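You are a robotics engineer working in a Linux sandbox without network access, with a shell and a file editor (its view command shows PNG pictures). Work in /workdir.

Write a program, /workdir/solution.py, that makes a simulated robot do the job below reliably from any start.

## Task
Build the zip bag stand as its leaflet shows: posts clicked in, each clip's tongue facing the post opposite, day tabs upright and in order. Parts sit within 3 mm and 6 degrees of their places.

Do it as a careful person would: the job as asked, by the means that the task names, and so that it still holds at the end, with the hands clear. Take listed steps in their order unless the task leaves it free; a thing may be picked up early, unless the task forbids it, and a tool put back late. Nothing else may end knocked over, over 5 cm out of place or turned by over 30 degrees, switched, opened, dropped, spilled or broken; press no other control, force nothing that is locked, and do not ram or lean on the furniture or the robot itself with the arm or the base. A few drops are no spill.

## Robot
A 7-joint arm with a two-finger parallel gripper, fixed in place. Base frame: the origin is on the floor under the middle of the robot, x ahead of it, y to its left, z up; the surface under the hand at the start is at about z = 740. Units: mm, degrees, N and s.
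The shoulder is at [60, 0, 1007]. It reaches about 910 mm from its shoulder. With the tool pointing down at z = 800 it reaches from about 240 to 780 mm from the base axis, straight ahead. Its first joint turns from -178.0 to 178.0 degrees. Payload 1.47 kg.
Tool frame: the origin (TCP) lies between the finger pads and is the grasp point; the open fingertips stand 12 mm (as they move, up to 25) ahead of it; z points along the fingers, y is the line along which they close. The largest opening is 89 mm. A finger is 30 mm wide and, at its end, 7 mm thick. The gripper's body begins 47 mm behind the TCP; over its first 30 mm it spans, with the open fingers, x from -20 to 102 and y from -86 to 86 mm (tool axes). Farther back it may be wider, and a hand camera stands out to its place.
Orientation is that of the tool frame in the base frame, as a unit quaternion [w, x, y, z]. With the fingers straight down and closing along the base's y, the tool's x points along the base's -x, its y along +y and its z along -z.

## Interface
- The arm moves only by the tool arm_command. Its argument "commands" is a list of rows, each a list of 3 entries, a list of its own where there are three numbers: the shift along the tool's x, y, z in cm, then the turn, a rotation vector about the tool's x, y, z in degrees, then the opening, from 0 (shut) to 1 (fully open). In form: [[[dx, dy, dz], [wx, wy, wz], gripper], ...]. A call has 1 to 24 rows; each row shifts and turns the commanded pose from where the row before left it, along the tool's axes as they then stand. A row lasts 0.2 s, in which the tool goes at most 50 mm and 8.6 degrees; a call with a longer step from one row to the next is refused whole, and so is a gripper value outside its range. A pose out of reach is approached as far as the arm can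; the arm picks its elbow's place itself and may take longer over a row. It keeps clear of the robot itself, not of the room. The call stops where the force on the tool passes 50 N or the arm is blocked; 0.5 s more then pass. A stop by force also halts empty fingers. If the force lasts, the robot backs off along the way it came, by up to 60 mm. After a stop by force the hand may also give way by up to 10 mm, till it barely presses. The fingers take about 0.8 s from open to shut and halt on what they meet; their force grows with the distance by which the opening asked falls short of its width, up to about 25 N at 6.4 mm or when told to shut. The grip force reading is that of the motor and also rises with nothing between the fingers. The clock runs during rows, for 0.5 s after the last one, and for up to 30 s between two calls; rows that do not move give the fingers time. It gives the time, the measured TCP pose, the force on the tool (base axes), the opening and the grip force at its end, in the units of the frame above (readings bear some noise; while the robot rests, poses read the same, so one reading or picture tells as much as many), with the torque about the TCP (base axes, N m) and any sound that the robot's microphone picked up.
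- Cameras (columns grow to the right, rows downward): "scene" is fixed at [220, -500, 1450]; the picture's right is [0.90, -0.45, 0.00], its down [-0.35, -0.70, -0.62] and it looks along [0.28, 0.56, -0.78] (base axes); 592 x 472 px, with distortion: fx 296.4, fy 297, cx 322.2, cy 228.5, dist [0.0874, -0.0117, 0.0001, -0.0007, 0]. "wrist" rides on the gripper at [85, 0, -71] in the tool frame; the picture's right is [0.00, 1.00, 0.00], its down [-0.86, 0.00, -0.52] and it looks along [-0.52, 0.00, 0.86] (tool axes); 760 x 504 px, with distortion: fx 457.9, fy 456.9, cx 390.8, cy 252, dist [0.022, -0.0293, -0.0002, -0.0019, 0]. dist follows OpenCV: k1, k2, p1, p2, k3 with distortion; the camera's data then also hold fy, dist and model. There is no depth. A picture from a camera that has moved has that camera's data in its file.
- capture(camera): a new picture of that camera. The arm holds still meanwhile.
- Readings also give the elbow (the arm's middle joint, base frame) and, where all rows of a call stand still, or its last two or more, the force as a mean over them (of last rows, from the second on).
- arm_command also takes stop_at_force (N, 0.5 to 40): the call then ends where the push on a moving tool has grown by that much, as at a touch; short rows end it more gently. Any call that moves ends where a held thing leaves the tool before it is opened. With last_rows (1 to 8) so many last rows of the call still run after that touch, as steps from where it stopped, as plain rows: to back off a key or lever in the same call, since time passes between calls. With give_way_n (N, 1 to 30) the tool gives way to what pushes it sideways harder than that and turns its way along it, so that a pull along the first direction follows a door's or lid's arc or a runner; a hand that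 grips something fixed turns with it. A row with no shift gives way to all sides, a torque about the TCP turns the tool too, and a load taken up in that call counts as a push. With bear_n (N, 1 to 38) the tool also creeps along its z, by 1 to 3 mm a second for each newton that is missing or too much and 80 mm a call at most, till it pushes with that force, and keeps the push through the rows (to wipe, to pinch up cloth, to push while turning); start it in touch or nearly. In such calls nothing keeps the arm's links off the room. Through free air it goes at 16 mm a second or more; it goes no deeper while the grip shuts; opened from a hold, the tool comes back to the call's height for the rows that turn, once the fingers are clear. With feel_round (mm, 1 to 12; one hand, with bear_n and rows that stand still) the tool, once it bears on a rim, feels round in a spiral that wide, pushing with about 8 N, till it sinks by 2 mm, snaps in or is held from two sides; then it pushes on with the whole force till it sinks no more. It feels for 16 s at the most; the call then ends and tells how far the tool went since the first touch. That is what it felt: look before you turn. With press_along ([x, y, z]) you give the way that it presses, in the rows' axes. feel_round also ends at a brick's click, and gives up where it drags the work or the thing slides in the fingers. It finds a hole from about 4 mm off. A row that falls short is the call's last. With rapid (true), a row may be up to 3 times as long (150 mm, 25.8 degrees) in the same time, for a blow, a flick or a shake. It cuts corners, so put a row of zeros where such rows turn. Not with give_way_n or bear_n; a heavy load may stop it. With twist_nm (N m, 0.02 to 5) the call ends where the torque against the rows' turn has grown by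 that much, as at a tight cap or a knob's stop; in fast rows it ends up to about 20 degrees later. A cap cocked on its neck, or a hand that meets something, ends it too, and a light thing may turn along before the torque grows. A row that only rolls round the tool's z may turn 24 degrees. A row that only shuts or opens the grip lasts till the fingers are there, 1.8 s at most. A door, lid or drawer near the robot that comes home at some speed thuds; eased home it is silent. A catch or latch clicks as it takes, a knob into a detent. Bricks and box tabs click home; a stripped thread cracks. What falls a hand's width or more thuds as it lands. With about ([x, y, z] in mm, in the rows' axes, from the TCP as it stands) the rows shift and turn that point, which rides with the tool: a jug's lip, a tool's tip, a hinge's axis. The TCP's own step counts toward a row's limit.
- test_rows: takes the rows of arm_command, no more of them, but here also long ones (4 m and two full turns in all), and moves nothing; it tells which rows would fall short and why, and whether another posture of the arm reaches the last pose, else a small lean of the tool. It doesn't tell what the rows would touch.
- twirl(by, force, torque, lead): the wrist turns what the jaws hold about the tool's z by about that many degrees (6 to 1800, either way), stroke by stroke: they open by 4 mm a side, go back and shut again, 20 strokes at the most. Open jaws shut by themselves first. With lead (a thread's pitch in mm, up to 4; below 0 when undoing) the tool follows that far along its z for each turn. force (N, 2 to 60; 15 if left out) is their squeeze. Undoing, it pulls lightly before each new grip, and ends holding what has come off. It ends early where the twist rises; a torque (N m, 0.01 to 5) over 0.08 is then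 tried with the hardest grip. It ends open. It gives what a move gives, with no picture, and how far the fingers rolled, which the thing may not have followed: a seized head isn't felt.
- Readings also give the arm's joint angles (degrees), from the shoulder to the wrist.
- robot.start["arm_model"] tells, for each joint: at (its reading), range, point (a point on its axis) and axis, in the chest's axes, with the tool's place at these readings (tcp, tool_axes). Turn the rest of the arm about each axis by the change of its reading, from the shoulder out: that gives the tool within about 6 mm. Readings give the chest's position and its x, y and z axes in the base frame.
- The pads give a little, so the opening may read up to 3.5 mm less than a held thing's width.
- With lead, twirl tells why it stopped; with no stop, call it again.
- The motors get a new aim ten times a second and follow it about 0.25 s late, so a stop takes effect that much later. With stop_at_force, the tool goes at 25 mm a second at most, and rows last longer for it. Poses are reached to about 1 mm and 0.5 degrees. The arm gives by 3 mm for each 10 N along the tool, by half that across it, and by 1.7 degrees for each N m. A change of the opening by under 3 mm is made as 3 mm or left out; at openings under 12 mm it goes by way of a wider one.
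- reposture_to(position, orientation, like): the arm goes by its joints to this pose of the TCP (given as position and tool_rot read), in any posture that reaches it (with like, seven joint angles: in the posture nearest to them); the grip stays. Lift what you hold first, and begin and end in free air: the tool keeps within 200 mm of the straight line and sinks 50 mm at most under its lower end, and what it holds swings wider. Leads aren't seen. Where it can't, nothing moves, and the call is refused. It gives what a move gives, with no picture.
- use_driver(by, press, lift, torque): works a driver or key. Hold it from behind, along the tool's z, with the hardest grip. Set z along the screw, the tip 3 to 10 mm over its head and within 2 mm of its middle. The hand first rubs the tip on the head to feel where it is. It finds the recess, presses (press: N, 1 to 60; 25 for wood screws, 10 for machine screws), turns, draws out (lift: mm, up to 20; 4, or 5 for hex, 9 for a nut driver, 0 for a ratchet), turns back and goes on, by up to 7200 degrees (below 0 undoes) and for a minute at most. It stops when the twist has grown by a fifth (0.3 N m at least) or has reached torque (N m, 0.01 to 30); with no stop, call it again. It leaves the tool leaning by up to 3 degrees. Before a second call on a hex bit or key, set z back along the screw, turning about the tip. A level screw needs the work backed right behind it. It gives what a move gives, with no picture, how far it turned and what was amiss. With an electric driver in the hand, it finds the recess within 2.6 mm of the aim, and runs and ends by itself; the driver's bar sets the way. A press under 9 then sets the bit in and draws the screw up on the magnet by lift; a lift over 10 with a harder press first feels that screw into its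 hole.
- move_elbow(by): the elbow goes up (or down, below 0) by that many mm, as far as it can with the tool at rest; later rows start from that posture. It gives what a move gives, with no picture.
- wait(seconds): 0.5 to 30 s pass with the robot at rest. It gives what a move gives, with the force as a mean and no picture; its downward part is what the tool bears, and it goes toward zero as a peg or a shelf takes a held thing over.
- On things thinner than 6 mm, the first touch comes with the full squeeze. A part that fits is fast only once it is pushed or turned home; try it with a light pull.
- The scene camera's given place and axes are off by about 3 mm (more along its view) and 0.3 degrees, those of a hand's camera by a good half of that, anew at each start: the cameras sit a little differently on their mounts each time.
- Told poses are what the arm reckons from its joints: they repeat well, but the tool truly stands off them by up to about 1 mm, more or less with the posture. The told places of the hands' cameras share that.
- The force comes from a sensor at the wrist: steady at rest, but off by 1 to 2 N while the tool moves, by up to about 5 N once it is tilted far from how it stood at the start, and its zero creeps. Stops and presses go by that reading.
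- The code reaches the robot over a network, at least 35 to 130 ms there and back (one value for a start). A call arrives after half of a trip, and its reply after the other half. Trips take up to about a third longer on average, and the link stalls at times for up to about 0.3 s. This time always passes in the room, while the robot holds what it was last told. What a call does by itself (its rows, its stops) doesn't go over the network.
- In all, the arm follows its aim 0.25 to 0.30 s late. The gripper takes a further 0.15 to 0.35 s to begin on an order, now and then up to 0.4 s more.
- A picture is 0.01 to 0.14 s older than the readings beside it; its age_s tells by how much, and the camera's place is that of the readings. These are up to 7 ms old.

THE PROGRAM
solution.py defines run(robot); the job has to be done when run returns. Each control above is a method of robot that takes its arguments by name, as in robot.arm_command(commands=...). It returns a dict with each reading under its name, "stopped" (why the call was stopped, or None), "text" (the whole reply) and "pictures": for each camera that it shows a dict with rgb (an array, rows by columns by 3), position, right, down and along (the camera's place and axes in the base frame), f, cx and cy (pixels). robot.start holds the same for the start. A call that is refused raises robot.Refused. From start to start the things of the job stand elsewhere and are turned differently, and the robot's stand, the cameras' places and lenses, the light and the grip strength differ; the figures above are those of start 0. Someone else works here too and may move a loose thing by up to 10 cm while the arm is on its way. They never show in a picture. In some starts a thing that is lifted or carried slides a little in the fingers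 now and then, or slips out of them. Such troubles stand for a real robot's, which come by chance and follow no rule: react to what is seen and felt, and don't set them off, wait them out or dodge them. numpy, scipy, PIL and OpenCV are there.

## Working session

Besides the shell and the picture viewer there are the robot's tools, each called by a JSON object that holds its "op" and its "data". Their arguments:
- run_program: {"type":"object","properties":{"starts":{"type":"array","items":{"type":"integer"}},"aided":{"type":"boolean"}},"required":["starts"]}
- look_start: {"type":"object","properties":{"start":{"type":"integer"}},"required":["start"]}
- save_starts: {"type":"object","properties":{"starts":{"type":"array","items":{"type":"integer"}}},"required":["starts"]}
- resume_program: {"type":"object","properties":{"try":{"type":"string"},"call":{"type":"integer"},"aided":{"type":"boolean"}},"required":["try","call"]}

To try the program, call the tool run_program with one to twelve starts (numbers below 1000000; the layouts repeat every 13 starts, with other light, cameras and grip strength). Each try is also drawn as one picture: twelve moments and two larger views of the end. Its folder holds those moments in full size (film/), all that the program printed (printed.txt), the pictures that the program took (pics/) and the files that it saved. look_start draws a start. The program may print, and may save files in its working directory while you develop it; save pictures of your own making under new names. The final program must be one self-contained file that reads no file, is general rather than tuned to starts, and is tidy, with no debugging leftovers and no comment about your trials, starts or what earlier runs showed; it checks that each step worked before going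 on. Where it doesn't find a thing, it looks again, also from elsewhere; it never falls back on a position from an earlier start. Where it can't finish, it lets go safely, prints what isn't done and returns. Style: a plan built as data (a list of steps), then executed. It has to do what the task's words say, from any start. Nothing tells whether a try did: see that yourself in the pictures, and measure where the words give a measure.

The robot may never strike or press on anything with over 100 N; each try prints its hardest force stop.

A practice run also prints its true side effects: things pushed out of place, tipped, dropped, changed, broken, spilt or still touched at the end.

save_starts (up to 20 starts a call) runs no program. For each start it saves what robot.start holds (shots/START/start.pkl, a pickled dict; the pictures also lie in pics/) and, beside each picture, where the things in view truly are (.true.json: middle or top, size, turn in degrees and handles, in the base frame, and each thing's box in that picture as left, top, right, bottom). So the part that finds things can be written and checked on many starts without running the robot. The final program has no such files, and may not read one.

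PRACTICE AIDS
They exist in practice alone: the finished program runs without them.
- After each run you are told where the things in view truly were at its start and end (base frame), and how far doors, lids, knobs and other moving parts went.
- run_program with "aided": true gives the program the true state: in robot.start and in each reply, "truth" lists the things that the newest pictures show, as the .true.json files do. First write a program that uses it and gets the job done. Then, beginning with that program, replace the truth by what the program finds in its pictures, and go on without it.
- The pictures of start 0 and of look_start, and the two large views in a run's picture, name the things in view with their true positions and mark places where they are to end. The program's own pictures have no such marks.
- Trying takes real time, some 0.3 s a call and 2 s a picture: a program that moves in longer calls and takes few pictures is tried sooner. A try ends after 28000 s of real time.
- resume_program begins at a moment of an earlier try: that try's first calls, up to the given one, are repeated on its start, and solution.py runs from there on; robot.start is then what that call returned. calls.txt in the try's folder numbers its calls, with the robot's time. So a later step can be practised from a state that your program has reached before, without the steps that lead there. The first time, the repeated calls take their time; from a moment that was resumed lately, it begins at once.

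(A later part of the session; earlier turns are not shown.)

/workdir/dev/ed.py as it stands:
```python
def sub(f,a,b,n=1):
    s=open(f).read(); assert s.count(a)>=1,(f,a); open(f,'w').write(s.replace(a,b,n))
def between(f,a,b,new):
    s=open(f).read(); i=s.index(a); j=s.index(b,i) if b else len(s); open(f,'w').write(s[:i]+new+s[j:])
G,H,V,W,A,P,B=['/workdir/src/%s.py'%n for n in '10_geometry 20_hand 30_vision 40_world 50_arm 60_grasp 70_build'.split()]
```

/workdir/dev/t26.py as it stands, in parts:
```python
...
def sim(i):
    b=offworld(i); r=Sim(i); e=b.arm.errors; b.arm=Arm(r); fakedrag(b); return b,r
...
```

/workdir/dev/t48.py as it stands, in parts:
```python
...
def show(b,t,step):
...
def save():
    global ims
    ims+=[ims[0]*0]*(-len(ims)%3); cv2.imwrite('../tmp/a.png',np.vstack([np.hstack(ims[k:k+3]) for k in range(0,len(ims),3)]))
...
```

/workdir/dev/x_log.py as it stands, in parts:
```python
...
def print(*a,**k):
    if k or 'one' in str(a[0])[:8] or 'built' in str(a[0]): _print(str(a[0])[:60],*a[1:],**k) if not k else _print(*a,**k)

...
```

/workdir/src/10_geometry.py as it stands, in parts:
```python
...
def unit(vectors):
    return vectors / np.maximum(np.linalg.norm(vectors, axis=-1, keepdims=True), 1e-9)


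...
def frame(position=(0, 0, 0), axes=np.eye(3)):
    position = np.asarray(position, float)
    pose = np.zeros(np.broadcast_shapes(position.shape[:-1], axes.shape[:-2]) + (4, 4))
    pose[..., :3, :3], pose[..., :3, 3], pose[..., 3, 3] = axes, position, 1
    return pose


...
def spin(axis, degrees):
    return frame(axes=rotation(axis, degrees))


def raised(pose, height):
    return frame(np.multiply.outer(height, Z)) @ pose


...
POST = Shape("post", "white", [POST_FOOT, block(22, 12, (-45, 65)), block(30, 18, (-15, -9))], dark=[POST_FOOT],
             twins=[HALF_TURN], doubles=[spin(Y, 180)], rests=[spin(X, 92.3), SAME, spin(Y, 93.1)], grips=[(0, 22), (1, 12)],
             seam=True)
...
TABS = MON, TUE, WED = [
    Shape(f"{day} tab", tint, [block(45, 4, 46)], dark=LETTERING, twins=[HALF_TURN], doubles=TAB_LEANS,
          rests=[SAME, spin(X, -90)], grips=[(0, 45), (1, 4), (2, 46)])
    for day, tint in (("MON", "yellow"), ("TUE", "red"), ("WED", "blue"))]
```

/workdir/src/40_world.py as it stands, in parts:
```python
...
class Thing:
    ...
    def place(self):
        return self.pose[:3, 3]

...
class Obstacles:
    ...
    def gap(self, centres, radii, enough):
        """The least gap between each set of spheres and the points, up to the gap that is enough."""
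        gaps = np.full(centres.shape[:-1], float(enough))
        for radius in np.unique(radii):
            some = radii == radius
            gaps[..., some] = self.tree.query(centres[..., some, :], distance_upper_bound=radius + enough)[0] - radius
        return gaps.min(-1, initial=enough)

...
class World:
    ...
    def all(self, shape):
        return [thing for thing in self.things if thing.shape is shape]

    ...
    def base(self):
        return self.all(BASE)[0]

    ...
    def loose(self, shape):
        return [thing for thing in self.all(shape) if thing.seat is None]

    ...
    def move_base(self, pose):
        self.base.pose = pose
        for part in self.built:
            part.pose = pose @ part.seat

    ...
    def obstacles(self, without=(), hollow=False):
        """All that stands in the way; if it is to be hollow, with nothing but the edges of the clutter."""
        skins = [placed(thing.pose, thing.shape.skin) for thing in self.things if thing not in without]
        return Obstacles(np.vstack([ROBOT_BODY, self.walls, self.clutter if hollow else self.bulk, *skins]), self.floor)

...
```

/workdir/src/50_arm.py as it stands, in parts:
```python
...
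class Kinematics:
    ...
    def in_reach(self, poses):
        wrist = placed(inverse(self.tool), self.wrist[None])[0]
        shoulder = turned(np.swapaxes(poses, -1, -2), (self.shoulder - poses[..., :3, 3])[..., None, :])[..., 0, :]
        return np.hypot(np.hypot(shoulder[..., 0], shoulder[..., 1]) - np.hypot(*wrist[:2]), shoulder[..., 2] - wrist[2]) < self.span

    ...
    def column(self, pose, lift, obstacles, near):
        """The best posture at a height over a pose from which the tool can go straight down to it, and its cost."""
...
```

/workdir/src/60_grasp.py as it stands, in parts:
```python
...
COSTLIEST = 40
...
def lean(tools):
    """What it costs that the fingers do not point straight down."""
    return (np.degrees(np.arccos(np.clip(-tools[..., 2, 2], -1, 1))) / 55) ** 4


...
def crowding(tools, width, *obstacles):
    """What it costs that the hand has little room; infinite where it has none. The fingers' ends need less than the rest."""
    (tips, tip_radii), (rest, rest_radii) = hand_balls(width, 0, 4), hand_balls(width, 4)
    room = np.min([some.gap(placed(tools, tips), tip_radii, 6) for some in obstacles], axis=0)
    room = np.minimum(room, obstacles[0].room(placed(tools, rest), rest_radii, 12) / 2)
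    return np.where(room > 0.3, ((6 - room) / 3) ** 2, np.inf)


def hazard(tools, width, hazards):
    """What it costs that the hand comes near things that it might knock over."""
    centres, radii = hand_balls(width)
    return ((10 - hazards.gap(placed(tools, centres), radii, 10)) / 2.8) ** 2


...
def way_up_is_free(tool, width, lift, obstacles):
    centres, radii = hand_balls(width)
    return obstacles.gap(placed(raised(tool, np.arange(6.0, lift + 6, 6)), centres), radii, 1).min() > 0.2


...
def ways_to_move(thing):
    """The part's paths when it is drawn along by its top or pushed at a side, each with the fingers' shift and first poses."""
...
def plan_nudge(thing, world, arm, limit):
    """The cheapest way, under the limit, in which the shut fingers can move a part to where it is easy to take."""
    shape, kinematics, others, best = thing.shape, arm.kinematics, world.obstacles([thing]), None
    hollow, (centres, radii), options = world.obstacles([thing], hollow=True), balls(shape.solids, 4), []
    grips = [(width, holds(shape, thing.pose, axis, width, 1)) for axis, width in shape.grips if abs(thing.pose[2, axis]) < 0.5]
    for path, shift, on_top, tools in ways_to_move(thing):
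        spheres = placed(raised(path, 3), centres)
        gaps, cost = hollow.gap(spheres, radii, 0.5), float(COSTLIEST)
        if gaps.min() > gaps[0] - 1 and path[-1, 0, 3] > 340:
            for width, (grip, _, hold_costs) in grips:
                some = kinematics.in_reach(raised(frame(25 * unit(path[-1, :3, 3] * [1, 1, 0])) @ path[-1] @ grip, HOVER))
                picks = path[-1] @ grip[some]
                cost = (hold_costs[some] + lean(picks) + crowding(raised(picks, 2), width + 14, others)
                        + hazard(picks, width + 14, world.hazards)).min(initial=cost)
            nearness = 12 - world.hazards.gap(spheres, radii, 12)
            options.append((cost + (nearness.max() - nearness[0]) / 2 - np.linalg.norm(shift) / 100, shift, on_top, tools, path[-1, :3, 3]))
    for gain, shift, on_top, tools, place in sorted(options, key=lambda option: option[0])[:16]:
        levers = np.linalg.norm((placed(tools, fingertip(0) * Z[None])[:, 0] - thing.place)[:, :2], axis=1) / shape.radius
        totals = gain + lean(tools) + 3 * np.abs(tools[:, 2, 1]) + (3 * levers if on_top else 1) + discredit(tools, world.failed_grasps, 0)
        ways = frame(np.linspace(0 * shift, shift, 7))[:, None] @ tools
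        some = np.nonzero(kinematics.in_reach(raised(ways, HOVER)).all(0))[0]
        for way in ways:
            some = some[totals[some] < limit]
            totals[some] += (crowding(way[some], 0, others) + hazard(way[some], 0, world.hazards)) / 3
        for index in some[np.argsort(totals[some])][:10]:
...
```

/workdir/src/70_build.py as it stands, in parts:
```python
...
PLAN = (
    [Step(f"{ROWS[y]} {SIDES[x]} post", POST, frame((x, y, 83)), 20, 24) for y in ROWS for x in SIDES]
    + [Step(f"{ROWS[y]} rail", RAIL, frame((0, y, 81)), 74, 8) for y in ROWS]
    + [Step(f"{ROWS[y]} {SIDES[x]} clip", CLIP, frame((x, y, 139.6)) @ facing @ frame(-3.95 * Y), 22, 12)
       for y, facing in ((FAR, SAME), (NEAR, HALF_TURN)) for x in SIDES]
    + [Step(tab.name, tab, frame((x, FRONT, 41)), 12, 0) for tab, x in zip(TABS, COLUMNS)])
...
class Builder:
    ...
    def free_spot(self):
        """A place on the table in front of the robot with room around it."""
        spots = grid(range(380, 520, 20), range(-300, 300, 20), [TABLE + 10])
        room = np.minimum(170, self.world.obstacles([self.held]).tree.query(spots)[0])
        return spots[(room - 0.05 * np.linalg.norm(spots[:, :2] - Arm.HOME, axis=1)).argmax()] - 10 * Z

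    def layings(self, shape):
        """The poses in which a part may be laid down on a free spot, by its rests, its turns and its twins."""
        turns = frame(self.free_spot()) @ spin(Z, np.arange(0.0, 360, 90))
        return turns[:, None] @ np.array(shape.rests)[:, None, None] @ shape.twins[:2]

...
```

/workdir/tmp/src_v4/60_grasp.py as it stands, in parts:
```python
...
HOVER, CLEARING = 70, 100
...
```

```bash
cd /workdir/dev; cat lib.py t26.py t48.py t49.py x_log.py x_inject.py rep.py show.sh build.py
```

```text
import sys,glob,json,pickle,time,os
os.environ.setdefault('OMP_NUM_THREADS','1'); os.environ.setdefault('OPENBLAS_NUM_THREADS','1')
sys.path.insert(0,'/workdir/dev')
for _f in sorted(glob.glob('/workdir/src/*.py')): exec(compile(open(_f).read(),_f,'exec'))
from util import grid as tile, zoom
np.set_printoptions(suppress=True,linewidth=170,precision=2)
BY={0:-150,1:-50,2:-250,3:-250,4:-150,5:-250,6:-150,7:-50,8:-150,9:-150,10:-150,11:-100,12:-50}
MOUNTS_=json.load(open('/workdir/dev/mounts.json'))
def runname(i): return '004_start0' if i==0 else f'005_start{i}'
def loadpic(f):
    p=json.load(open(f[:-4]+'.json')); p['rgb']=cv2.imread(f)[...,::-1].copy(); return p
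def runviews(i,cal=True):
    m=twist(np.array(MOUNTS_[str(i)])) if cal else SAME
    return [View(loadpic(f),88.8,m) for f in sorted(glob.glob(f'/workdir/runs/{runname(i)}/pics/*_wrist.png'))[1:]]
def truthof(i): return json.load(open(f'/workdir/runs/{runname(i)}/truth.json'))
def wire(im,view,solids,col=(0,0,255)):
    for c in solids:
        uv=view.project(c)
        for f in FACES: cv2.polylines(im,[np.int32(uv[f]*16)],True,col,1,cv2.LINE_AA,4)
    return im
def dots(im,view,shape,pose,others=NO_SOLIDS,col=(0,0,255)):
    s,o=visible_edges(shape,pose,view,others)
    for u,k in zip(view.project(placed(pose,shape.edges[s])),o): cv2.circle(im,tuple(np.int32(u*16)),12,col if k else (255,255,0),-1,cv2.LINE_AA,4)
    return im
def bgr(v): return v.rgb[...,::-1].copy()
def yawof(T): return np.degrees(np.arctan2(T[1,0],T[0,0]))
SHAPES={s.name:s for s in KIT}
TRUE={'post':'white post','rail':'grey rail','clip':'green bag clip','MON tab':'yellow day','TUE tab':'red day','WED tab':'blue day'}
def loadworld(run):
    d=pickle.load(open(f'/workdir/runs/{run}/world.pkl','rb')); w=World(); w.things=[Thing(SHAPES[n],p) for n,p in d['things']]
    w.set_clutter(d['clutter']); w.walls,w.floor=d['walls'],TABLE; return w,d
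def drawworld(w,s=0.8,extra=()):
    im=np.full((int(900*s),int(1400*s),3),255,np.uint8)
    uv=lambda p:np.int32(np.stack([(650-p[...,1])*s,(1100-p[...,0])*s],-1))
    def pts(p,c):
        u=uv(p); ok=(u>=0).all(1)&(u<[im.shape[1],im.shape[0]]).all(1); im[u[ok,1],u[ok,0]]=c[ok] if np.ndim(c)>1 else c
    pts(w.walls,(0,160,0))
    c=w.clutter[np.argsort(w.clutter[:,2])]
    if len(c):
        col=cv2.applyColorMap(np.uint8(np.clip((c[:,2]-740)*2,0,255))[None],cv2.COLORMAP_JET)[0]
        for d in ([0,0,0],[1.3,0,0],[0,1.3,0],[1.3,1.3,0]): pts(c+d,col)
    for t in w.things:
        for b in t.solids: cv2.polylines(im,[cv2.convexHull(uv(b))],True,(0,0,0) if t.shape in(BASE,RACK,HOLDER) else (200,0,200),1)
    for sol,col in extra:
        for b in sol: cv2.polylines(im,[cv2.convexHull(uv(b))],True,col,1)
    return im
def compare(w,TR):
    out=[]
    for t in w.things:
        if t.shape.name in TRUE:
            c=[x for x in TR if TRUE[t.shape.name] in x['name']]
            x=min(c,key=lambda x:np.linalg.norm(t.place-x['centre']),default=None)
            if x is None or np.linalg.norm(t.place-x['centre'])>15: out.append(f'{t.shape.name} UNMATCHED {t.place.round()}'); continue
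            e=t.place-x['centre']; dy=(yawof(t.pose)-x['yaw']+180)%360-180
            if not(t.shape is CLIP or (t.shape is POST and x['tilt']>45)): dy=(dy+90)%180-90
            if np.abs(e).max()>3 or abs(dy)>2 or abs(np.degrees(np.arccos(t.pose[2,2]))-x['tilt'])%177>3: out.append(f"{t.shape.name} at {x['centre']} err {e.round(1)} yaw {dy:.1f} tilt {np.degrees(np.arccos(t.pose[2,2])):.1f}/{x['tilt']}")
    for x in TR:
        if any(v in x['name'] for v in TRUE.values()) and min(np.linalg.norm(t.place-x['centre']) for t in w.things)>15: out.append(f"MISSED {x['name']} {x['centre']} tilt {x['tilt']}")
    return out
def startof(i): return pickle.load(open(f'/workdir/shots/{i}/start.pkl','rb'))
class FakeRobot:
    class Refused(Exception): pass
    def __init__(s,i): s.start=startof(i)
def surveyviews(run,K):
    V=[]; q=K.zero; ob=Obstacles(ROBOT_BODY,0)
    for f in sorted(glob.glob(f'/workdir/runs/{run}/pics/*_wrist.png'))[1:]:
        v=View(loadpic(f),fingers(0),np.zeros((6,7)),np.zeros(13)); p=K.column(v.told,0,ob,q)[0]; q=q if p is None else p; v.sway=K.sway(q); V.append(v)
    return V
def saveworld(i,b): pickle.dump(dict(things=[(t.shape.name,t.pose) for t in b.world.things],clutter=b.world.clutter,walls=b.world.walls,errors=b.arm.errors),open(f'/workdir/tmp/world{i}.pkl','wb'))
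def offworld(i):
    d=pickle.load(open(f'/workdir/tmp/world{i}.pkl','rb')); b=Builder(FakeRobot(i)); w=b.world; w.things=[Thing(SHAPES[n],p) for n,p in d['things']]
    w.set_clutter(d['clutter']); w.walls,w.floor=d['walls'],TABLE; b.arm.errors=d['errors']; return b
def runworld(run,name,i=None):
    d=pickle.load(open(f'/workdir/runs/{run}/w_{name}.pkl','rb')); b=Builder(FakeRobot(int(run.split('start')[1])%13)); w=b.world
    for n,p,s in d['things']:
        t=Thing(SHAPES[n],p); t.seat=s; w.things.append(t)
    w.set_clutter(d['clutter']); w.walls,w.floor=d['walls'],TABLE; b.arm.errors=d['errors']; b.done={k:w.things[v] for k,v in d['done'].items()}
    b.arm.reading=dict(b.arm.reading); b.arm.reading['joint angles']=d['joints']; return b
def runpics(run):
    F=sorted(glob.glob(f'/workdir/runs/{run}/pics/*_wrist.png'),key=lambda f:int(os.path.basename(f).split('_')[0]))
    C={c['pic']:c for c in map(json.loads,open(f'/workdir/runs/{run}/caps.jsonl'))}
    err=pickle.load(open(f'/workdir/runs/{run}/w_end.pkl','rb'))['errors']; K=Kinematics(startof(int(run.split('start')[1])%13))
    def get(n):
        v=View(loadpic(F[n]),fingers(C[n]['width']),K.sway(np.array(C[n]['joints'])),err); v.truth=C[n]['truth']; v.raw=loadpic(F[n])['rgb']; return v
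    return get
def overlay(v,shape,pose,half=110,z=4,others=NO_SOLIDS):
    c=np.int32(v.project(pose[:3,3])); im=cv2.copyMakeBorder(bgr(v),half,half,half,half,cv2.BORDER_CONSTANT)[c[1]:c[1]+2*half,c[0]:c[0]+2*half]
    im=cv2.resize(im,None,fx=z,fy=z,interpolation=cv2.INTER_CUBIC)
    for _,shown,outline in sightings(shape,pose,[v],others):
        for u,k in zip(v.project(placed(pose,shape.edges[shown])),outline): cv2.circle(im,tuple(np.int32(((u-c+half)+0.5)*z)),2,(0,0,255) if k else (255,0,255),-1)
    return im
"""Offline kinematic run of the whole plan (no vision)."""
from lib import *
import resource
class Sim:
    class Refused(Exception): pass
    def __init__(s,i):
        s.start=startof(i); s.K=Kinematics(s.start); s.K.low[:]=[-175,-116,-175,20,-175,-95,-175]; s.K.high[:]=[175,118,175,181,175,178,175]
        s.q=np.array(s.start['joint angles']); s.T=told_pose(s.start); s.w=88.8; s.n=0; s.Q=[]; s.short=0
    def out(s):
        return {'position':s.T[:3,3],'tool_rot':np.roll(Rotation.from_matrix(s.T[:3,:3]).as_quat(),1),'joint angles':s.q,'width':s.w,'stopped':None,'wrist_force':[0,0,0]}
    def arm_command(s,commands,**k):
        for d,r,g in commands:
            s.T=s.T@twist(np.r_[np.array(d)*10,r]); s.w=g*WIDEST
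        for _ in range(30):
            E=inverse(s.K.forward(s.q)[0])@s.T; e=np.r_[E[:3,3],Rotation.from_matrix(E[:3,:3]).as_rotvec(degrees=True)]
            if np.abs(e).max()<0.05: break
            d=np.linalg.pinv(s.K.sway(s.q))@e; s.q=s.q+d*min(1,5/np.abs(d).max())
        if ((s.q<s.K.low)|(s.q>s.K.high)).any(): s.short+=1
        return s.out()
    def reposture_to(s,position,orientation,like):
        s.n+=1; s.q=np.array(like); s.Q.append(s.q); s.T=frame(position,Rotation.from_quat(np.roll(orientation,-1)).as_matrix()); return s.out()
def sim(i):
    b=offworld(i); r=Sim(i); e=b.arm.errors; b.arm=Arm(r); fakedrag(b); return b,r
def fakedrag(b):
    def drag(t,limit):
        p=plan_nudge(t,b.world,b.arm,limit)
        if p:
            b.nudges+=1; b.world.failed_grasps.append(p[0]); m='DRAG %s top %s at %s by %s limit %.1f z%s'%(t.shape.name,p.on_top,t.place.round(),p[1].round(),limit,p[0][:3,2].round(1))
            t.pose=[w[0][-1] for w in ways_to_move(t) if np.allclose(w[0][-1,:3,3],p.place)][0]; raise Setback(m)
    b.nudge=drag
if __name__=='__main__':
  for i in map(int,sys.argv[1:]):
    b,r=sim(i); w=b.world; arm=b.arm; t0=time.process_time(); out=[]; relays=0
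    for step in PLAN:
        for attempt in range(8):
            t1=time.process_time(); stage='choose'; n0=r.n
            try:
                g,direct=b.choose(step); tilt=lambda T:np.degrees(np.arccos(min(1,-T[2,2]))); w.failed_grasps.append(g.pick); t2=time.process_time()
                stage='pick'; b.set_opening(g.opening); b.go_above(g.pick,HOVER); arm.glide(g.pick); arm.grip(g.width); qp=arm.joints
                b.nudges=0; b.held,b.grip,b.held_width=g.thing,inverse(g.hold),g.width; b.lift(); w.failed_grasps.pop()
                stage='put'; put=g.goal@g.hold; b.go_above(put,CLEARING); arm.glide(put); qq=arm.joints; b.held=None; g.thing.pose=g.goal; arm.grip(g.width+10); arm.glide(raised(put,CLEARING))
                if g.cost>6.5 or len(sys.argv)==2 or time.process_time()-t2>3: out.append('   %s %s at %s cost %.1f tilt %.0f/%.0f open %.0f/%.0f (%.0f+%.0fs)'%(step.what,'' if direct else 'RELAY',g.pick[:2,3].round(),g.cost,tilt(g.pick),tilt(put),g.opening,g.width,t2-t1,time.process_time()-t2))
                relays+=not direct
                if direct: g.thing.seat=step.seat; break
            except Setback as e:
                if 'DRAG' in str(e): out.append('   '+str(e)); continue
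                out.append(f'   {step.what} FAIL in {stage}: {e} {[t.place.round() for t in w.loose(step.shape)] if stage=="choose" else g.pick[:3,3].round()}')
                pickle.dump((arm.joints,g.pick if stage=='pick' else put,stage),open(f'/workdir/tmp/fail{i}.pkl','wb')) if stage!='choose' else 0
                b.held=None
                if stage=='choose': break
        if not any(t.seat is step.seat for t in w.things):
            t=(w.loose(step.shape) or [None])[0]
            if t: t.seat=step.seat; w.move_base(w.base.pose)
    Q=np.array(r.Q); print(i,'relays',relays,'cpu %.0f jumps %d limit hits %d'%(time.process_time()-t0,r.n,r.short),'q4',np.int32([Q[:,3].min(),Q[:,3].max()]),'q6',np.int32([Q[:,5].min(),Q[:,5].max()])); print('\n'.join(out),flush=True)
from t26 import *
ims=[]
def show(b,t,step):
    w=b.world; t0=time.process_time(); g,d=b.best_grasp([t],step); t1=time.process_time(); p=plan_nudge(t,w,b.arm,80)
    print(t.shape.name,t.place.round(),g and (round(g.cost,1),d,round(g.opening-g.width)),p and (p.on_top,p.shift.round(),p.tool[:3,2].round(1)),'%.0f+%.0fs'%(t1-t0,time.process_time()-t1))
    ex=[(placed(g.pick,fingers(g.opening)),(0,0,255))] if g else []
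    if p:
        end=[x[0][-1] for x in ways_to_move(t) if np.allclose(x[0][-1,:3,3],p.place)][0]
        ex+=[(placed(p.tool,fingers(0)[:4]),(255,0,0)),(placed(end,t.shape.solids),(0,160,255))]
        p0,t.pose=t.pose,end; g,d=b.best_grasp([t],step); print('   then',g and (round(g.cost,1),d,round(g.opening-g.width))); t.pose=p0
    s=1.4; im=cv2.copyMakeBorder(drawworld(w,s,ex),300,300,300,300,cv2.BORDER_CONSTANT,value=(255,255,255)); u=int((650-t.place[1])*s)+300; v=int((1100-t.place[0])*s)+300; ims.append(im[v-190:v+210,u-220:u+220])
def save():
    global ims
    ims+=[ims[0]*0]*(-len(ims)%3); cv2.imwrite('../tmp/a.png',np.vstack([np.hstack(ims[k:k+3]) for k in range(0,len(ims),3)]))
if __name__=='__main__':
  for i in (11,6,2):
    b,r=sim(i); w=b.world
    P_=w.loose(POST); far=max(P_,key=lambda t:t.place[0])
    for t,s in zip([t for t in P_ if t is not far],PLAN): t.seat=s.seat
    w.move_base(w.base.pose); show(b,far,PLAN[5])
  for run,name,k in (('021_start17','front_rail',7),('021_start26','end',15),('021_start34','end',14)):
    b=runworld(run,name); show(b,b.world.loose(PLAN[k].shape)[0],PLAN[k])
  save()
from t48 import *
b,r=sim(11); w=b.world; K=b.arm.kinematics
P_=w.loose(POST); t=max(P_,key=lambda t:t.place[0])
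for x,s in zip([x for x in P_ if x is not t],PLAN): x.seat=s.seat
w.move_base(w.base.pose)
others=w.obstacles([t]); hollow=w.obstacles([t],hollow=True); c,rd=balls(POST.solids,4); grip,_,hc=holds(POST,t.pose,0,22,1)
for path,shift,top,tools in ways_to_move(t):
    if top: continue
    g=hollow.gap(placed(raised(path,3),c),rd,.5); e=path[-1]
    if abs(yawof(e)-yawof(t.pose))<35: continue
    ok=K.in_reach(raised(frame(25*unit(e[:3,3]*[1,1,0]))@e@grip,HOVER)); ok0=K.in_reach(raised(e@grip,HOVER)); p=e@grip[ok]
    print(shift.round(),e[:2,3].round(),round(yawof(e)-yawof(t.pose)),'gap',g.min().round(1),'reach',ok.sum(),ok0.sum(),'cost',(hc[ok]+lean(p)+crowding(raised(p,2),36,others)+hazard(p,36,w.hazards)).min(initial=99).round(1),'tools',len(tools),K.in_reach(raised(frame(shift)@tools,HOVER)).sum(),K.in_reach(raised(tools,HOVER)).sum())
print(K.span)
b=runworld('021_start34','end'); w=b.world; t=w.loose(MON)[0]; others=w.obstacles([t]); own=Obstacles(placed(t.pose,MON.skin),TABLE); print(t.pose.round(2))
for axis,width in MON.grips:
    if abs(t.pose[2,axis])<.5:
        tools,c,hc=holds(MON,t.pose,axis,width,3); cr=crowding(t.pose@tools,width+6,others,own); print(axis,len(tools),np.isfinite(cr).sum(),np.sort(cr+hc)[:3])
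p0=t.pose
for yaw in (0,45,90,135,180,270):
  for flip in (-90,90):
    t.pose=frame((450,-200+300,742))@spin(Z,yaw)@spin(X,flip); g,d=b.best_grasp([t],PLAN[14]); print(yaw,flip,g and (round(g.cost,1),d,g.width,g.opening,g.pick[:3,2].round(2),(g.goal@g.hold)[:3,2].round(2),g.goal[2,2].round(1)))
import pickle,time,json,functools,resource,traceback
np.set_printoptions(suppress=True,linewidth=200,precision=1)
_LOG=open('log.txt','a'); _S=dict(depth=0,t=0.0,n=0,pic=0,truth=[])
def log(*a): print('%6.1f c%-4d'%(_S['t'],_S['n']),'  '*_S['depth'],*a,file=_LOG,flush=True)
def _p(T): return '%s r%s'%(T[:3,3].round(1),Rotation.from_matrix(T[:3,:3]).as_rotvec(degrees=True).round(1))
def _d(A,B):
    return 'd%s r%s'%((B[:3,3]-A[:3,3]).round(2).tolist(),Rotation.from_matrix(B[:3,:3]@A[:3,:3].T).as_rotvec(degrees=True).round(1).tolist())
def _wrap(cls,name,pre=None,post=None):
    f=getattr(cls,name)
    @functools.wraps(f)
    def g(self,*a,**k):
        st=pre(self,*a,**k) if pre else None
        if isinstance(st,str): log(name,st)
        _S['depth']+=1
        try: r=f(self,*a,**k)
        except Setback as e:
            if not getattr(e,'logged',0): log('!!',name,'SETBACK',e); e.logged=1
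            raise
        finally: _S['depth']-=1
        if post:
            s=post(self,r,st,*a,**k)
            if s: log(name,'->',s)
        return r
    setattr(cls,name,g)
def _save(b,name):
    w=b.world; th=w.things
    pickle.dump(dict(things=[(t.shape.name,t.pose,t.seat) for t in th],clutter=w.clutter,walls=w.walls,errors=b.arm.errors,done={k:th.index(v) for k,v in b.done.items() if v in th},n=_S['n'],joints=b.arm.joints),open(name,'wb'))
_tilt=lambda T:np.degrees(np.arccos(np.clip(-T[2,2],-1,1)))
def _do(b,s):
    _save(b,'w_%s.pkl'%s.what.replace(' ','_')); return '======== '+s.what+' cpu %.0f rss %d'%(time.process_time(),resource.getrusage(0).ru_maxrss/1e3)
_wrap(Builder,'do',_do)
_wrap(Builder,'survey',lambda b:'',lambda b,r,st:'%s err %s base %s'%({s.name:len(b.world.all(s)) for s in KIT if len(b.world.all(s))!=KIT[s]},np.round(b.arm.errors,2).tolist(),_p(b.world.base.pose)))
_wrap(Builder,'choose',None,lambda b,r,st,s:'%s at %s cost %.1f tilt %.0f/%.0f open %.0f/%.0f'%('direct' if r[1] else 'RELAY',r[0].thing.place.round(),r[0].cost,_tilt(r[0].pick),_tilt(r[0].goal@r[0].hold),r[0].opening,r[0].width))
_wrap(Builder,'nudge',lambda b,t,l:'%s %s limit %.1f'%(t.shape.name,t.place.round(),l))
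for _n in 'pick lift lay_down line_up seat press inspect recover withdraw release'.split():
    if hasattr(Builder,_n): _wrap(Builder,_n,lambda b,*a,**k:'')
_wrap(Builder,'rescan',lambda b,a,*r:str(a.round().tolist()),lambda b,r,st,*a:'%s'%({s.name:len(b.world.all(s)) for s in KIT if len(b.world.all(s))!=KIT[s]}))
_wrap(Builder,'measure_grip',lambda b,*a,**k:b.grip.copy(),lambda b,r,st,*a,**k:'pic %d sup %.2f '%(_S['pic'],_S.get('sup',0))+_d(st,b.grip))
_wrap(Builder,'locate_base',lambda b,*a,**k:b.world.base.pose.copy(),lambda b,r,st,*a,**k:'sup %.2f '%_S.get('sup',0)+_d(st,b.world.base.pose))
_wrap(Builder,'sighted',None,lambda b,r,st,s,*a,**k:'%s %s %s'%(s.what,r is not None and b.sits(s,r),_S.get('rec')))
def _rec(w,r,st,shape,pose,views,*a,**k):
    _S['rec']='sup %.2f '%r.support+_d(pose,r.pose)
    if len(views)==1 and a and a[0] and a[0][0].seat is None: return 'pic %d %s '%(_S['pic'],shape.name)+_S['rec']
_wrap(World,'recognise',None,_rec)
_fit=fit
def fit(*a,**k):
    m=_fit(*a,**k); _S['sup']=m.support; return m
def _gl(a,r,st,target,*s,**k):
    rd=a.reading
    if k or rd['stopped'] or r.strip('[]None'):
        return 'short %s F%s w%.1f %s %s %s'%((target[:3,3]-a.pose[:3,3]).round(1),np.array(rd['wrist_force']),a.width,k,'STOP '+str(rd['stopped'])[:50] if rd['stopped'] else '',r if r.strip('[]None') else '')
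_wrap(Arm,'glide',None,_gl)
_wrap(Arm,'grip',None,lambda a,r,st,w:'%.1f: %.1f F%s'%(w,a.width,np.array(a.reading['wrist_force'])))
_wrap(Arm,'reach',None,lambda a,r,st,t,*s:None if r else 'FAILED '+_d(a.pose,t)+a.reading['text'][:200])
class _Proxy:
    def __init__(s,robot): s.r=robot; s.Refused=robot.Refused; s.start=robot.start
    def __getattr__(s,n):
        def f(**k):
            _S['n']+=1
            try: o=getattr(s.r,n)(**k)
            except s.Refused as e:
                log('refused',n,np.round(k.get('like',0)),str(e)[:100]); raise
            _S['t']=o.get('time_s',_S['t']); _S['last']=o
            if o.get('pictures'): _S['pic']+=1
            if n=='capture':
                v=_S['b'].arm; _S['truth']=((o.get('truth') or [])+_S['truth'])[:40]
                print(json.dumps(dict(pic=_S['pic'],joints=v.joints.tolist(),width=v.width,truth=o.get('truth'))),file=open('caps.jsonl','a'))
            if n!='arm_command' and (o.get('heard') or o.get('stopped')): log(n,o.get('heard'),o.get('stopped'))
            return o
        return f
_init=Builder.__init__
def _binit(b,robot): _init(b,robot); _S['b']=b
Builder.__init__=_binit
_run=run
def run(robot):
    try: _run(_Proxy(robot))
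    except Exception: log(traceback.format_exc()); raise
    finally: log('END cpu %.0f rss %d'%(time.process_time(),resource.getrusage(0).ru_maxrss/1e3)); _save(_S['b'],'w_end.pkl')
_wrap(Arm,'feel_round',lambda a,*r:a.pose.copy(),lambda a,r,st,*k:_d(st,a.pose)+' F%s '%np.array(a.reading['wrist_force'])+str(a.reading['stopped'])+' '+str(a.reading.get('heard'))+' | '+a.reading['text'].split('\n')[0][:200])

_print=print
def print(*a,**k):
    if k or 'one' in str(a[0])[:8] or 'built' in str(a[0]): _print(str(a[0])[:60],*a[1:],**k) if not k else _print(*a,**k)

def _near(shape,place):
    T=[x for x in (_S.get('truth') or []) if shape.name.split()[-1] in x['name']]
    x=min(T,key=lambda x:np.linalg.norm(place-x['centre']),default=None)
    return 'truth %s t%s y%s'%(x['centre'],x['tilt'],x['yaw']) if x else ''
def _fs(w,r,st,views,place,doubted=None):
    new=[t for t in w.things if t not in st]
    return 'pic %d at %s %d views %s | '%(_S['pic'],place.round(),len(views),'doubted '+doubted.shape.name if doubted else 'suspect')+'; '.join('%s %s t%.0f y%.0f %s'%(t.shape.name,t.place.round(1),np.degrees(np.arccos(np.clip(t.pose[2,2],-1,1))),np.degrees(np.arctan2(t.pose[1,0],t.pose[0,0])),_near(t.shape,t.place)) for t in new)+' lacking %s'%[s.name for s in w.lacking]
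def _fs0(w,*a):
    _save(_S['b'],'w_s%d.pkl'%_S['pic']); return list(w.things)
_wrap(World,'find_stray',_fs0,_fs)

_pn=plan_nudge
def plan_nudge(t,w,a,l):
    n=_pn(t,w,a,l); log('plan_nudge',n and (n.on_top,n.shift.round(),n.place.round(),n.tool[:3,2].round(1))); return n
import os
_start=int(os.path.basename(os.getcwd()).split('start')[1]); _rng=np.random.default_rng(_start); _hit=set()
_seat=Builder.seat
def _seat2(b,step):
    if step.what not in _hit:
        _hit.add(step.what)
        if _rng.random()<{POST:.25,RAIL:.4,CLIP:.35}.get(step.shape,.7):
            arm=b.arm; put=b.goals(step)[b.placing(b.goals(step)) or 0]@inverse(b.grip)
            s=_rng.uniform(0,1); here=arm.aim; T=(put if _rng.random()<.5 else here).copy(); T[:3,3]=here[:3,3]*(1-s)+s*(put[:3,3]+100*Z)
            try: b.go_above(T,0)
            except NoWay: pass
            log('INJECT drop',step.shape.name,arm.pose[:3,3].round()); arm.grip(b.held_width+12); arm.grip(0); b.check_hold()
    return _seat(b,step)
if 26<=_start<65: Builder.seat=_seat2
_pick=Builder.pick
def _pick2(b,g):
    if (len(b.done),) not in _hit and g.thing.pose[2,3]<765:
        _hit.add((len(b.done),))
        if len(b.done) in (1,4,6,9,12):
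            log('INJECT drag'); b.nudge(g.thing,80)
    return _pick(b,g)
if 65<=_start<78: Builder.pick=_pick2
"""Short report of runs: python3 dev/rep.py 013"""
import sys,glob,re
for run in sorted(glob.glob(f'/workdir/runs/{sys.argv[1]}*'),key=lambda r:int(r.split('start')[1])):
    L=open(run+'/log.txt').read().split('\n'); step=''; out=[]; n=lambda k:sum(k in l for l in L)
    for l in L:
        m=re.search('======== (.*) cpu',l)
        if m: step=m.group(1)
        big=False
        m=re.search(r'measure_grip -> .* d\[(.*)\] r\[(.*)\]',l)
        if m: big=max(abs(float(x)) for x in m.group(1).split(','))>3.5 or abs(float(m.group(2).split(',')[1]))>6
        if big or any(k in l for k in ('SETBACK','left the tool','Traceback','Error','FAILED',' press ','False sup','INJECT','find_stray ->','blocked','passed')) or ('rescan ->' in l and '{}' not in l) or ('survey ->' in l and '-> {}' not in l):
            out.append('   '+step+': '+re.sub(' +',' ',l.strip())[:150].split(' ',1)[1])
    print(run.split('/')[-1],[re.sub(' +',' ',l) for l in L if 'END' in l],'relays',n('RELAY'),'feel_round',n('feel_round ->'),'refused',n('refused'),'snaps',n('snap'))
    print('\n'.join(out[:int(sys.argv[2]) if len(sys.argv)>2 else 14]+['   ... %d in all'%len(out)]*(len(out)>14)))
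#!/bin/bash
# show.sh RUNDIRPREFIX from to  (call numbers)
awk -v a=$2 -v b=$3 '{n=substr($2,2)+0} n>=a && n<=b' /workdir/runs/$1/log.txt | sed -e 's/stopped in row//; s/the force on the tool changed.*by*//; s/.stop_at_force.: //; s/  */ /g' | cut -c1-${4:-140} | awk '{$1="";print}'
import sys,glob
s=''.join(open(f).read() for f in sorted(glob.glob('/workdir/src/*.py')))
for extra in sys.argv[1:]: s+='\n\n'+open(extra).read()
open('/workdir/solution.py','w').write(s)
compile(s,'solution.py','exec'); print(len(s.splitlines()),'lines')
```

```bash
cd /workdir/dev; cat > t50.py <<'E'
from t48 import *
b,r=sim(11); w=b.world; K=b.arm.kinematics
P_=w.loose(POST); t=max(P_,key=lambda t:t.place[0])
for x,s in zip([x for x in P_ if x is not t],PLAN): x.seat=s.seat
w.move_base(w.base.pose)
others=w.obstacles([t])
for path,shift,top,tools in ways_to_move(t):
    if top or shift[0]>-55: continue
    ways=frame(np.linspace(0*shift,shift,7))[:,None]@tools
    some=np.nonzero(K.in_reach(raised(ways,HOVER)).all(0))[0]
    if not len(some): print(shift.round(),path[-1,:2,3].round(),'none'); continue
    tot=lean(tools)+3*np.abs(tools[:,2,1])+1
    cr=np.array([crowding(way[some],0,others)+hazard(way[some],0,w.hazards) for way in ways]).sum(0)/3
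    o=np.argsort(tot[some]+cr)[:3]
    print(shift.round(),path[-1,:2,3].round(),len(some),[(round(tot[some[k]],1),round(cr[k],1),[way_up_is_free(e,0,HOVER,others) for e in ways[[0,-1],some[k]]],[round(K.column(e,HOVER,others,b.arm.joints)[1],1) for e in ways[[0,-1],some[k]]]) for k in o])
show(b,t,PLAN[5]); save()
E
python3 t50.py
```

```text
[-62. -27.  -0.] [849. 202.] 18 [(np.float64(2.3), np.float64(7.5), [np.True_, np.True_], [inf, np.float64(2.0)]), (np.float64(1.4), np.float64(inf), [np.True_, np.True_], [inf, np.float64(1.4)]), (np.float64(2.4), np.float64(inf), [np.True_, np.False_], [inf, np.float64(1.9)])]
[-62. -27.  -0.] [842. 201.] 20 [(np.float64(2.3), np.float64(0.5), [np.True_, np.True_], [inf, np.float64(1.5)]), (np.float64(2.3), np.float64(3.4), [np.True_, np.True_], [inf, np.float64(1.9)]), (np.float64(2.3), np.float64(7.5), [np.True_, np.True_], [inf, np.float64(2.0)])]
[-62. -27.  -0.] [831. 201.] 24 [(np.float64(2.3), np.float64(0.4), [np.True_, np.True_], [inf, np.float64(1.5)]), (np.float64(1.4), np.float64(3.8), [np.True_, np.True_], [inf, np.float64(2.0)]), (np.float64(3.1), np.float64(2.5), [np.True_, np.True_], [inf, np.float64(2.0)])]
[-62. -27.  -0.] [820. 200.] 22 [(np.float64(1.4), np.float64(0.1), [np.True_, np.True_], [inf, np.float64(1.5)]), (np.float64(2.3), np.float64(0.2), [np.True_, np.True_], [inf, np.float64(1.6)]), (np.float64(1.4), np.float64(1.8), [np.True_, np.True_], [inf, np.float64(2.0)])]
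[-62. -27.  -0.] [807. 191.] 24 [(np.float64(1.4), np.float64(0.2), [np.True_, np.True_], [inf, np.float64(1.5)]), (np.float64(2.3), np.float64(0.0), [np.True_, np.True_], [inf, np.float64(1.6)]), (np.float64(2.3), np.float64(0.7), [np.True_, np.True_], [inf, np.float64(1.5)])]
[-62. -27.  -0.] [819. 194.] 28 [(np.float64(1.4), np.float64(0.5), [np.True_, np.True_], [np.float64(2.3), np.float64(1.5)]), (np.float64(2.3), np.float64(0.0), [np.True_, np.True_], [np.float64(2.0), np.float64(1.5)]), (np.float64(2.3), np.float64(0.1), [np.True_, np.True_], [np.float64(2.0), np.float64(1.4)])]
[-62. -27.  -0.] [828. 202.] 28 [(np.float64(2.3), np.float64(0.8), [np.True_, np.True_], [np.float64(1.9), np.float64(1.4)]), (np.float64(1.4), np.float64(2.0), [np.True_, np.True_], [np.float64(2.0), np.float64(1.5)]), (np.float64(2.3), np.float64(1.7), [np.True_, np.True_], [np.float64(2.0), np.float64(1.5)])]
[-62. -27.  -0.] [836. 210.] 28 [(np.float64(1.4), np.float64(inf), [np.True_, np.True_], [np.float64(2.2), np.float64(1.5)]), (np.float64(2.3), np.float64(inf), [np.True_, np.True_], [np.float64(1.9), np.float64(1.4)]), (np.float64(2.4), np.float64(inf), [np.False_, np.False_], [np.float64(2.3), np.float64(1.9)])]
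[-62. -27.  -0.] [843. 216.] 32 [(np.float64(2.3), np.float64(2.6), [np.True_, np.True_], [np.float64(2.1), np.float64(1.6)]), (np.float64(2.3), np.float64(4.5), [np.True_, np.True_], [np.float64(1.8), np.float64(1.3)]), (np.float64(1.4), np.float64(9.3), [np.True_, np.True_], [np.float64(1.9), np.float64(1.4)])]
[-62. -27.  -0.] [810. 200.] 24 [(np.float64(1.4), np.float64(0.0), [np.True_, np.True_], [inf, np.float64(1.5)]), (np.float64(2.3), np.float64(0.0), [np.True_, np.True_], [inf, np.float64(1.6)]), (np.float64(1.4), np.float64(1.8), [np.True_, np.True_], [inf, np.float64(2.0)])]
post [866. 218. 748.] (np.float64(16.5), False, 42) (True, array([ 40., -69.,   0.]), array([ 0.7, -0. , -0.7])) 16+2s
   then None
```

```bash
cd /workdir/dev; cp -r ../src ../tmp/src_v5; python3 - <<'E'
from ed import *
between(P,'''        gaps, cost = hollow.gap(spheres, radii, 0.5), float(COSTLIEST)''','''    for gain, shift, on_top''','''        gaps, place = hollow.gap(spheres, radii, 0.5), path[-1, :3, 3]
        if gaps.min() > gaps[0] - 1 and place[0] > 340:
            cost = COSTLIEST + np.linalg.norm(place[:2] - arm.HOME) / 25
            for width, (grip, _, hold_costs) in grips:
                picks = path[-1] @ grip
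                spare = sum(kinematics.in_reach(raised(frame(further * unit(place * [1, 1, 0])) @ picks, HOVER)) for further in (4, 14, 25))
                picks, costs = picks[spare > 0], (hold_costs + 1.5 * (3 - spare))[spare > 0]
                cost = (costs + lean(picks) + crowding(raised(picks, 2), width + 14, others)
                        + hazard(picks, width + 14, world.hazards)).min(initial=cost)
            nearness = 12 - world.hazards.gap(spheres, radii, 12)
            options.append((cost + (nearness.max() - nearness[0]) / 2 - np.linalg.norm(shift) / 100, shift, on_top, tools, place))
''')
sub(P,'''key=lambda option: option[0])[:16]:''','''key=lambda option: option[0])[:30]:''')
E
sed -n '/^def plan_nudge/,$p' ../src/60_grasp.py; python3 t48.py
```

```text
def plan_nudge(thing, world, arm, limit):
    """The cheapest way, under the limit, in which the shut fingers can move a part to where it is easy to take."""
    shape, kinematics, others, best = thing.shape, arm.kinematics, world.obstacles([thing]), None
    hollow, (centres, radii), options = world.obstacles([thing], hollow=True), balls(shape.solids, 4), []
    grips = [(width, holds(shape, thing.pose, axis, width, 1)) for axis, width in shape.grips if abs(thing.pose[2, axis]) < 0.5]
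    for path, shift, on_top, tools in ways_to_move(thing):
        spheres = placed(raised(path, 3), centres)
        gaps, place = hollow.gap(spheres, radii, 0.5), path[-1, :3, 3]
        if gaps.min() > gaps[0] - 1 and place[0] > 340:
            cost = COSTLIEST + np.linalg.norm(place[:2] - arm.HOME) / 25
            for width, (grip, _, hold_costs) in grips:
                picks = path[-1] @ grip
                spare = sum(kinematics.in_reach(raised(frame(further * unit(place * [1, 1, 0])) @ picks, HOVER)) for further in (4, 14, 25))
                picks, costs = picks[spare > 0], (hold_costs + 1.5 * (3 - spare))[spare > 0]
                cost = (costs + lean(picks) + crowding(raised(picks, 2), width + 14, others)
                        + hazard(picks, width + 14, world.hazards)).min(initial=cost)
            nearness = 12 - world.hazards.gap(spheres, radii, 12)
            options.append((cost + (nearness.max() - nearness[0]) / 2 - np.linalg.norm(shift) / 100, shift, on_top, tools, place))
    for gain, shift, on_top, tools, place in sorted(options, key=lambda option: option[0])[:30]:
        levers = np.linalg.norm((placed(tools, fingertip(0) * Z[None])[:, 0] - thing.place)[:, :2], axis=1) / shape.radius
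        totals = gain + lean(tools) + 3 * np.abs(tools[:, 2, 1]) + (3 * levers if on_top else 1) + discredit(tools, world.failed_grasps, 0)
        ways = frame(np.linspace(0 * shift, shift, 7))[:, None] @ tools
        some = np.nonzero(kinematics.in_reach(raised(ways, HOVER)).all(0))[0]
        for way in ways:
            some = some[totals[some] < limit]
            totals[some] += (crowding(way[some], 0, others) + hazard(way[some], 0, world.hazards)) / 3
        for index in some[np.argsort(totals[some])][:10]:
            ends, total = ways[[0, -1], index], totals[index]
            if total < limit and all(way_up_is_free(end, 0, HOVER, others) for end in ends):
                total += max(kinematics.column(end, HOVER, others, arm.joints)[1] for end in ends)
                if total < limit:
                    best, limit = Nudge(tools[index], shift, on_top, place), total - 0.5
    return best
post [866. 218. 748.] (np.float64(16.5), False, 42) (True, array([  0., -50.,   0.]), array([ 0.6,  0.4, -0.7])) 16+3s
   then (np.float64(12.2), False, 38)
post [901. 119. 748.] (np.float64(18.4), False, 42) (True, array([-60., 104.,   0.]), array([ 0.6,  0.4, -0.7])) 14+2s
   then (np.float64(8.6), False, 14)
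post [842.  32. 749.] (np.float64(11.0), False, 17) (False, array([ 65., -20.,   0.]), array([ 0.5,  0.1, -0.9])) 14+2s
   then (np.float64(6.7), True, 14)
rail [ 704. -163.  747.] (np.float64(6.1), True, 9) (True, array([43., 25.,  0.]), array([ 0., -0., -1.])) 3+3s
   then (np.float64(0.3), True, 14)
TUE tab [573. -75. 760.] None None 19+7s
MON tab [663.  46. 746.] None None 13+0s
```

```bash
cd /workdir/dev; python3 - <<'E'
from ed import *
sub(B,'''        """The poses in which a part may be laid down on a free spot, by its rests, its turns and its twins."""
        turns = frame(self.free_spot()) @ spin(Z, np.arange(0.0, 360, 90))
        return turns[:, None] @ np.array(shape.rests)[:, None, None] @ shape.twins[:2]''','''        """The poses in which a part may be laid down on a free spot, by its rests, its turns and its twins. Tabs lie flat."""
        turns = frame(self.free_spot()) @ spin(Z, np.arange(0.0, 360, 90))
        rests = np.array(shape.rests[1:] if shape in TABS else shape.rests)
        return turns[:, None] @ rests[:, None, None] @ shape.twins[:2]''')
E
sed -i "s/'False sup'/' False sup','plan_nudge'/" rep.py; cd ..; python3 dev/build.py dev/x_log.py
```

```text
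2059 lines
```

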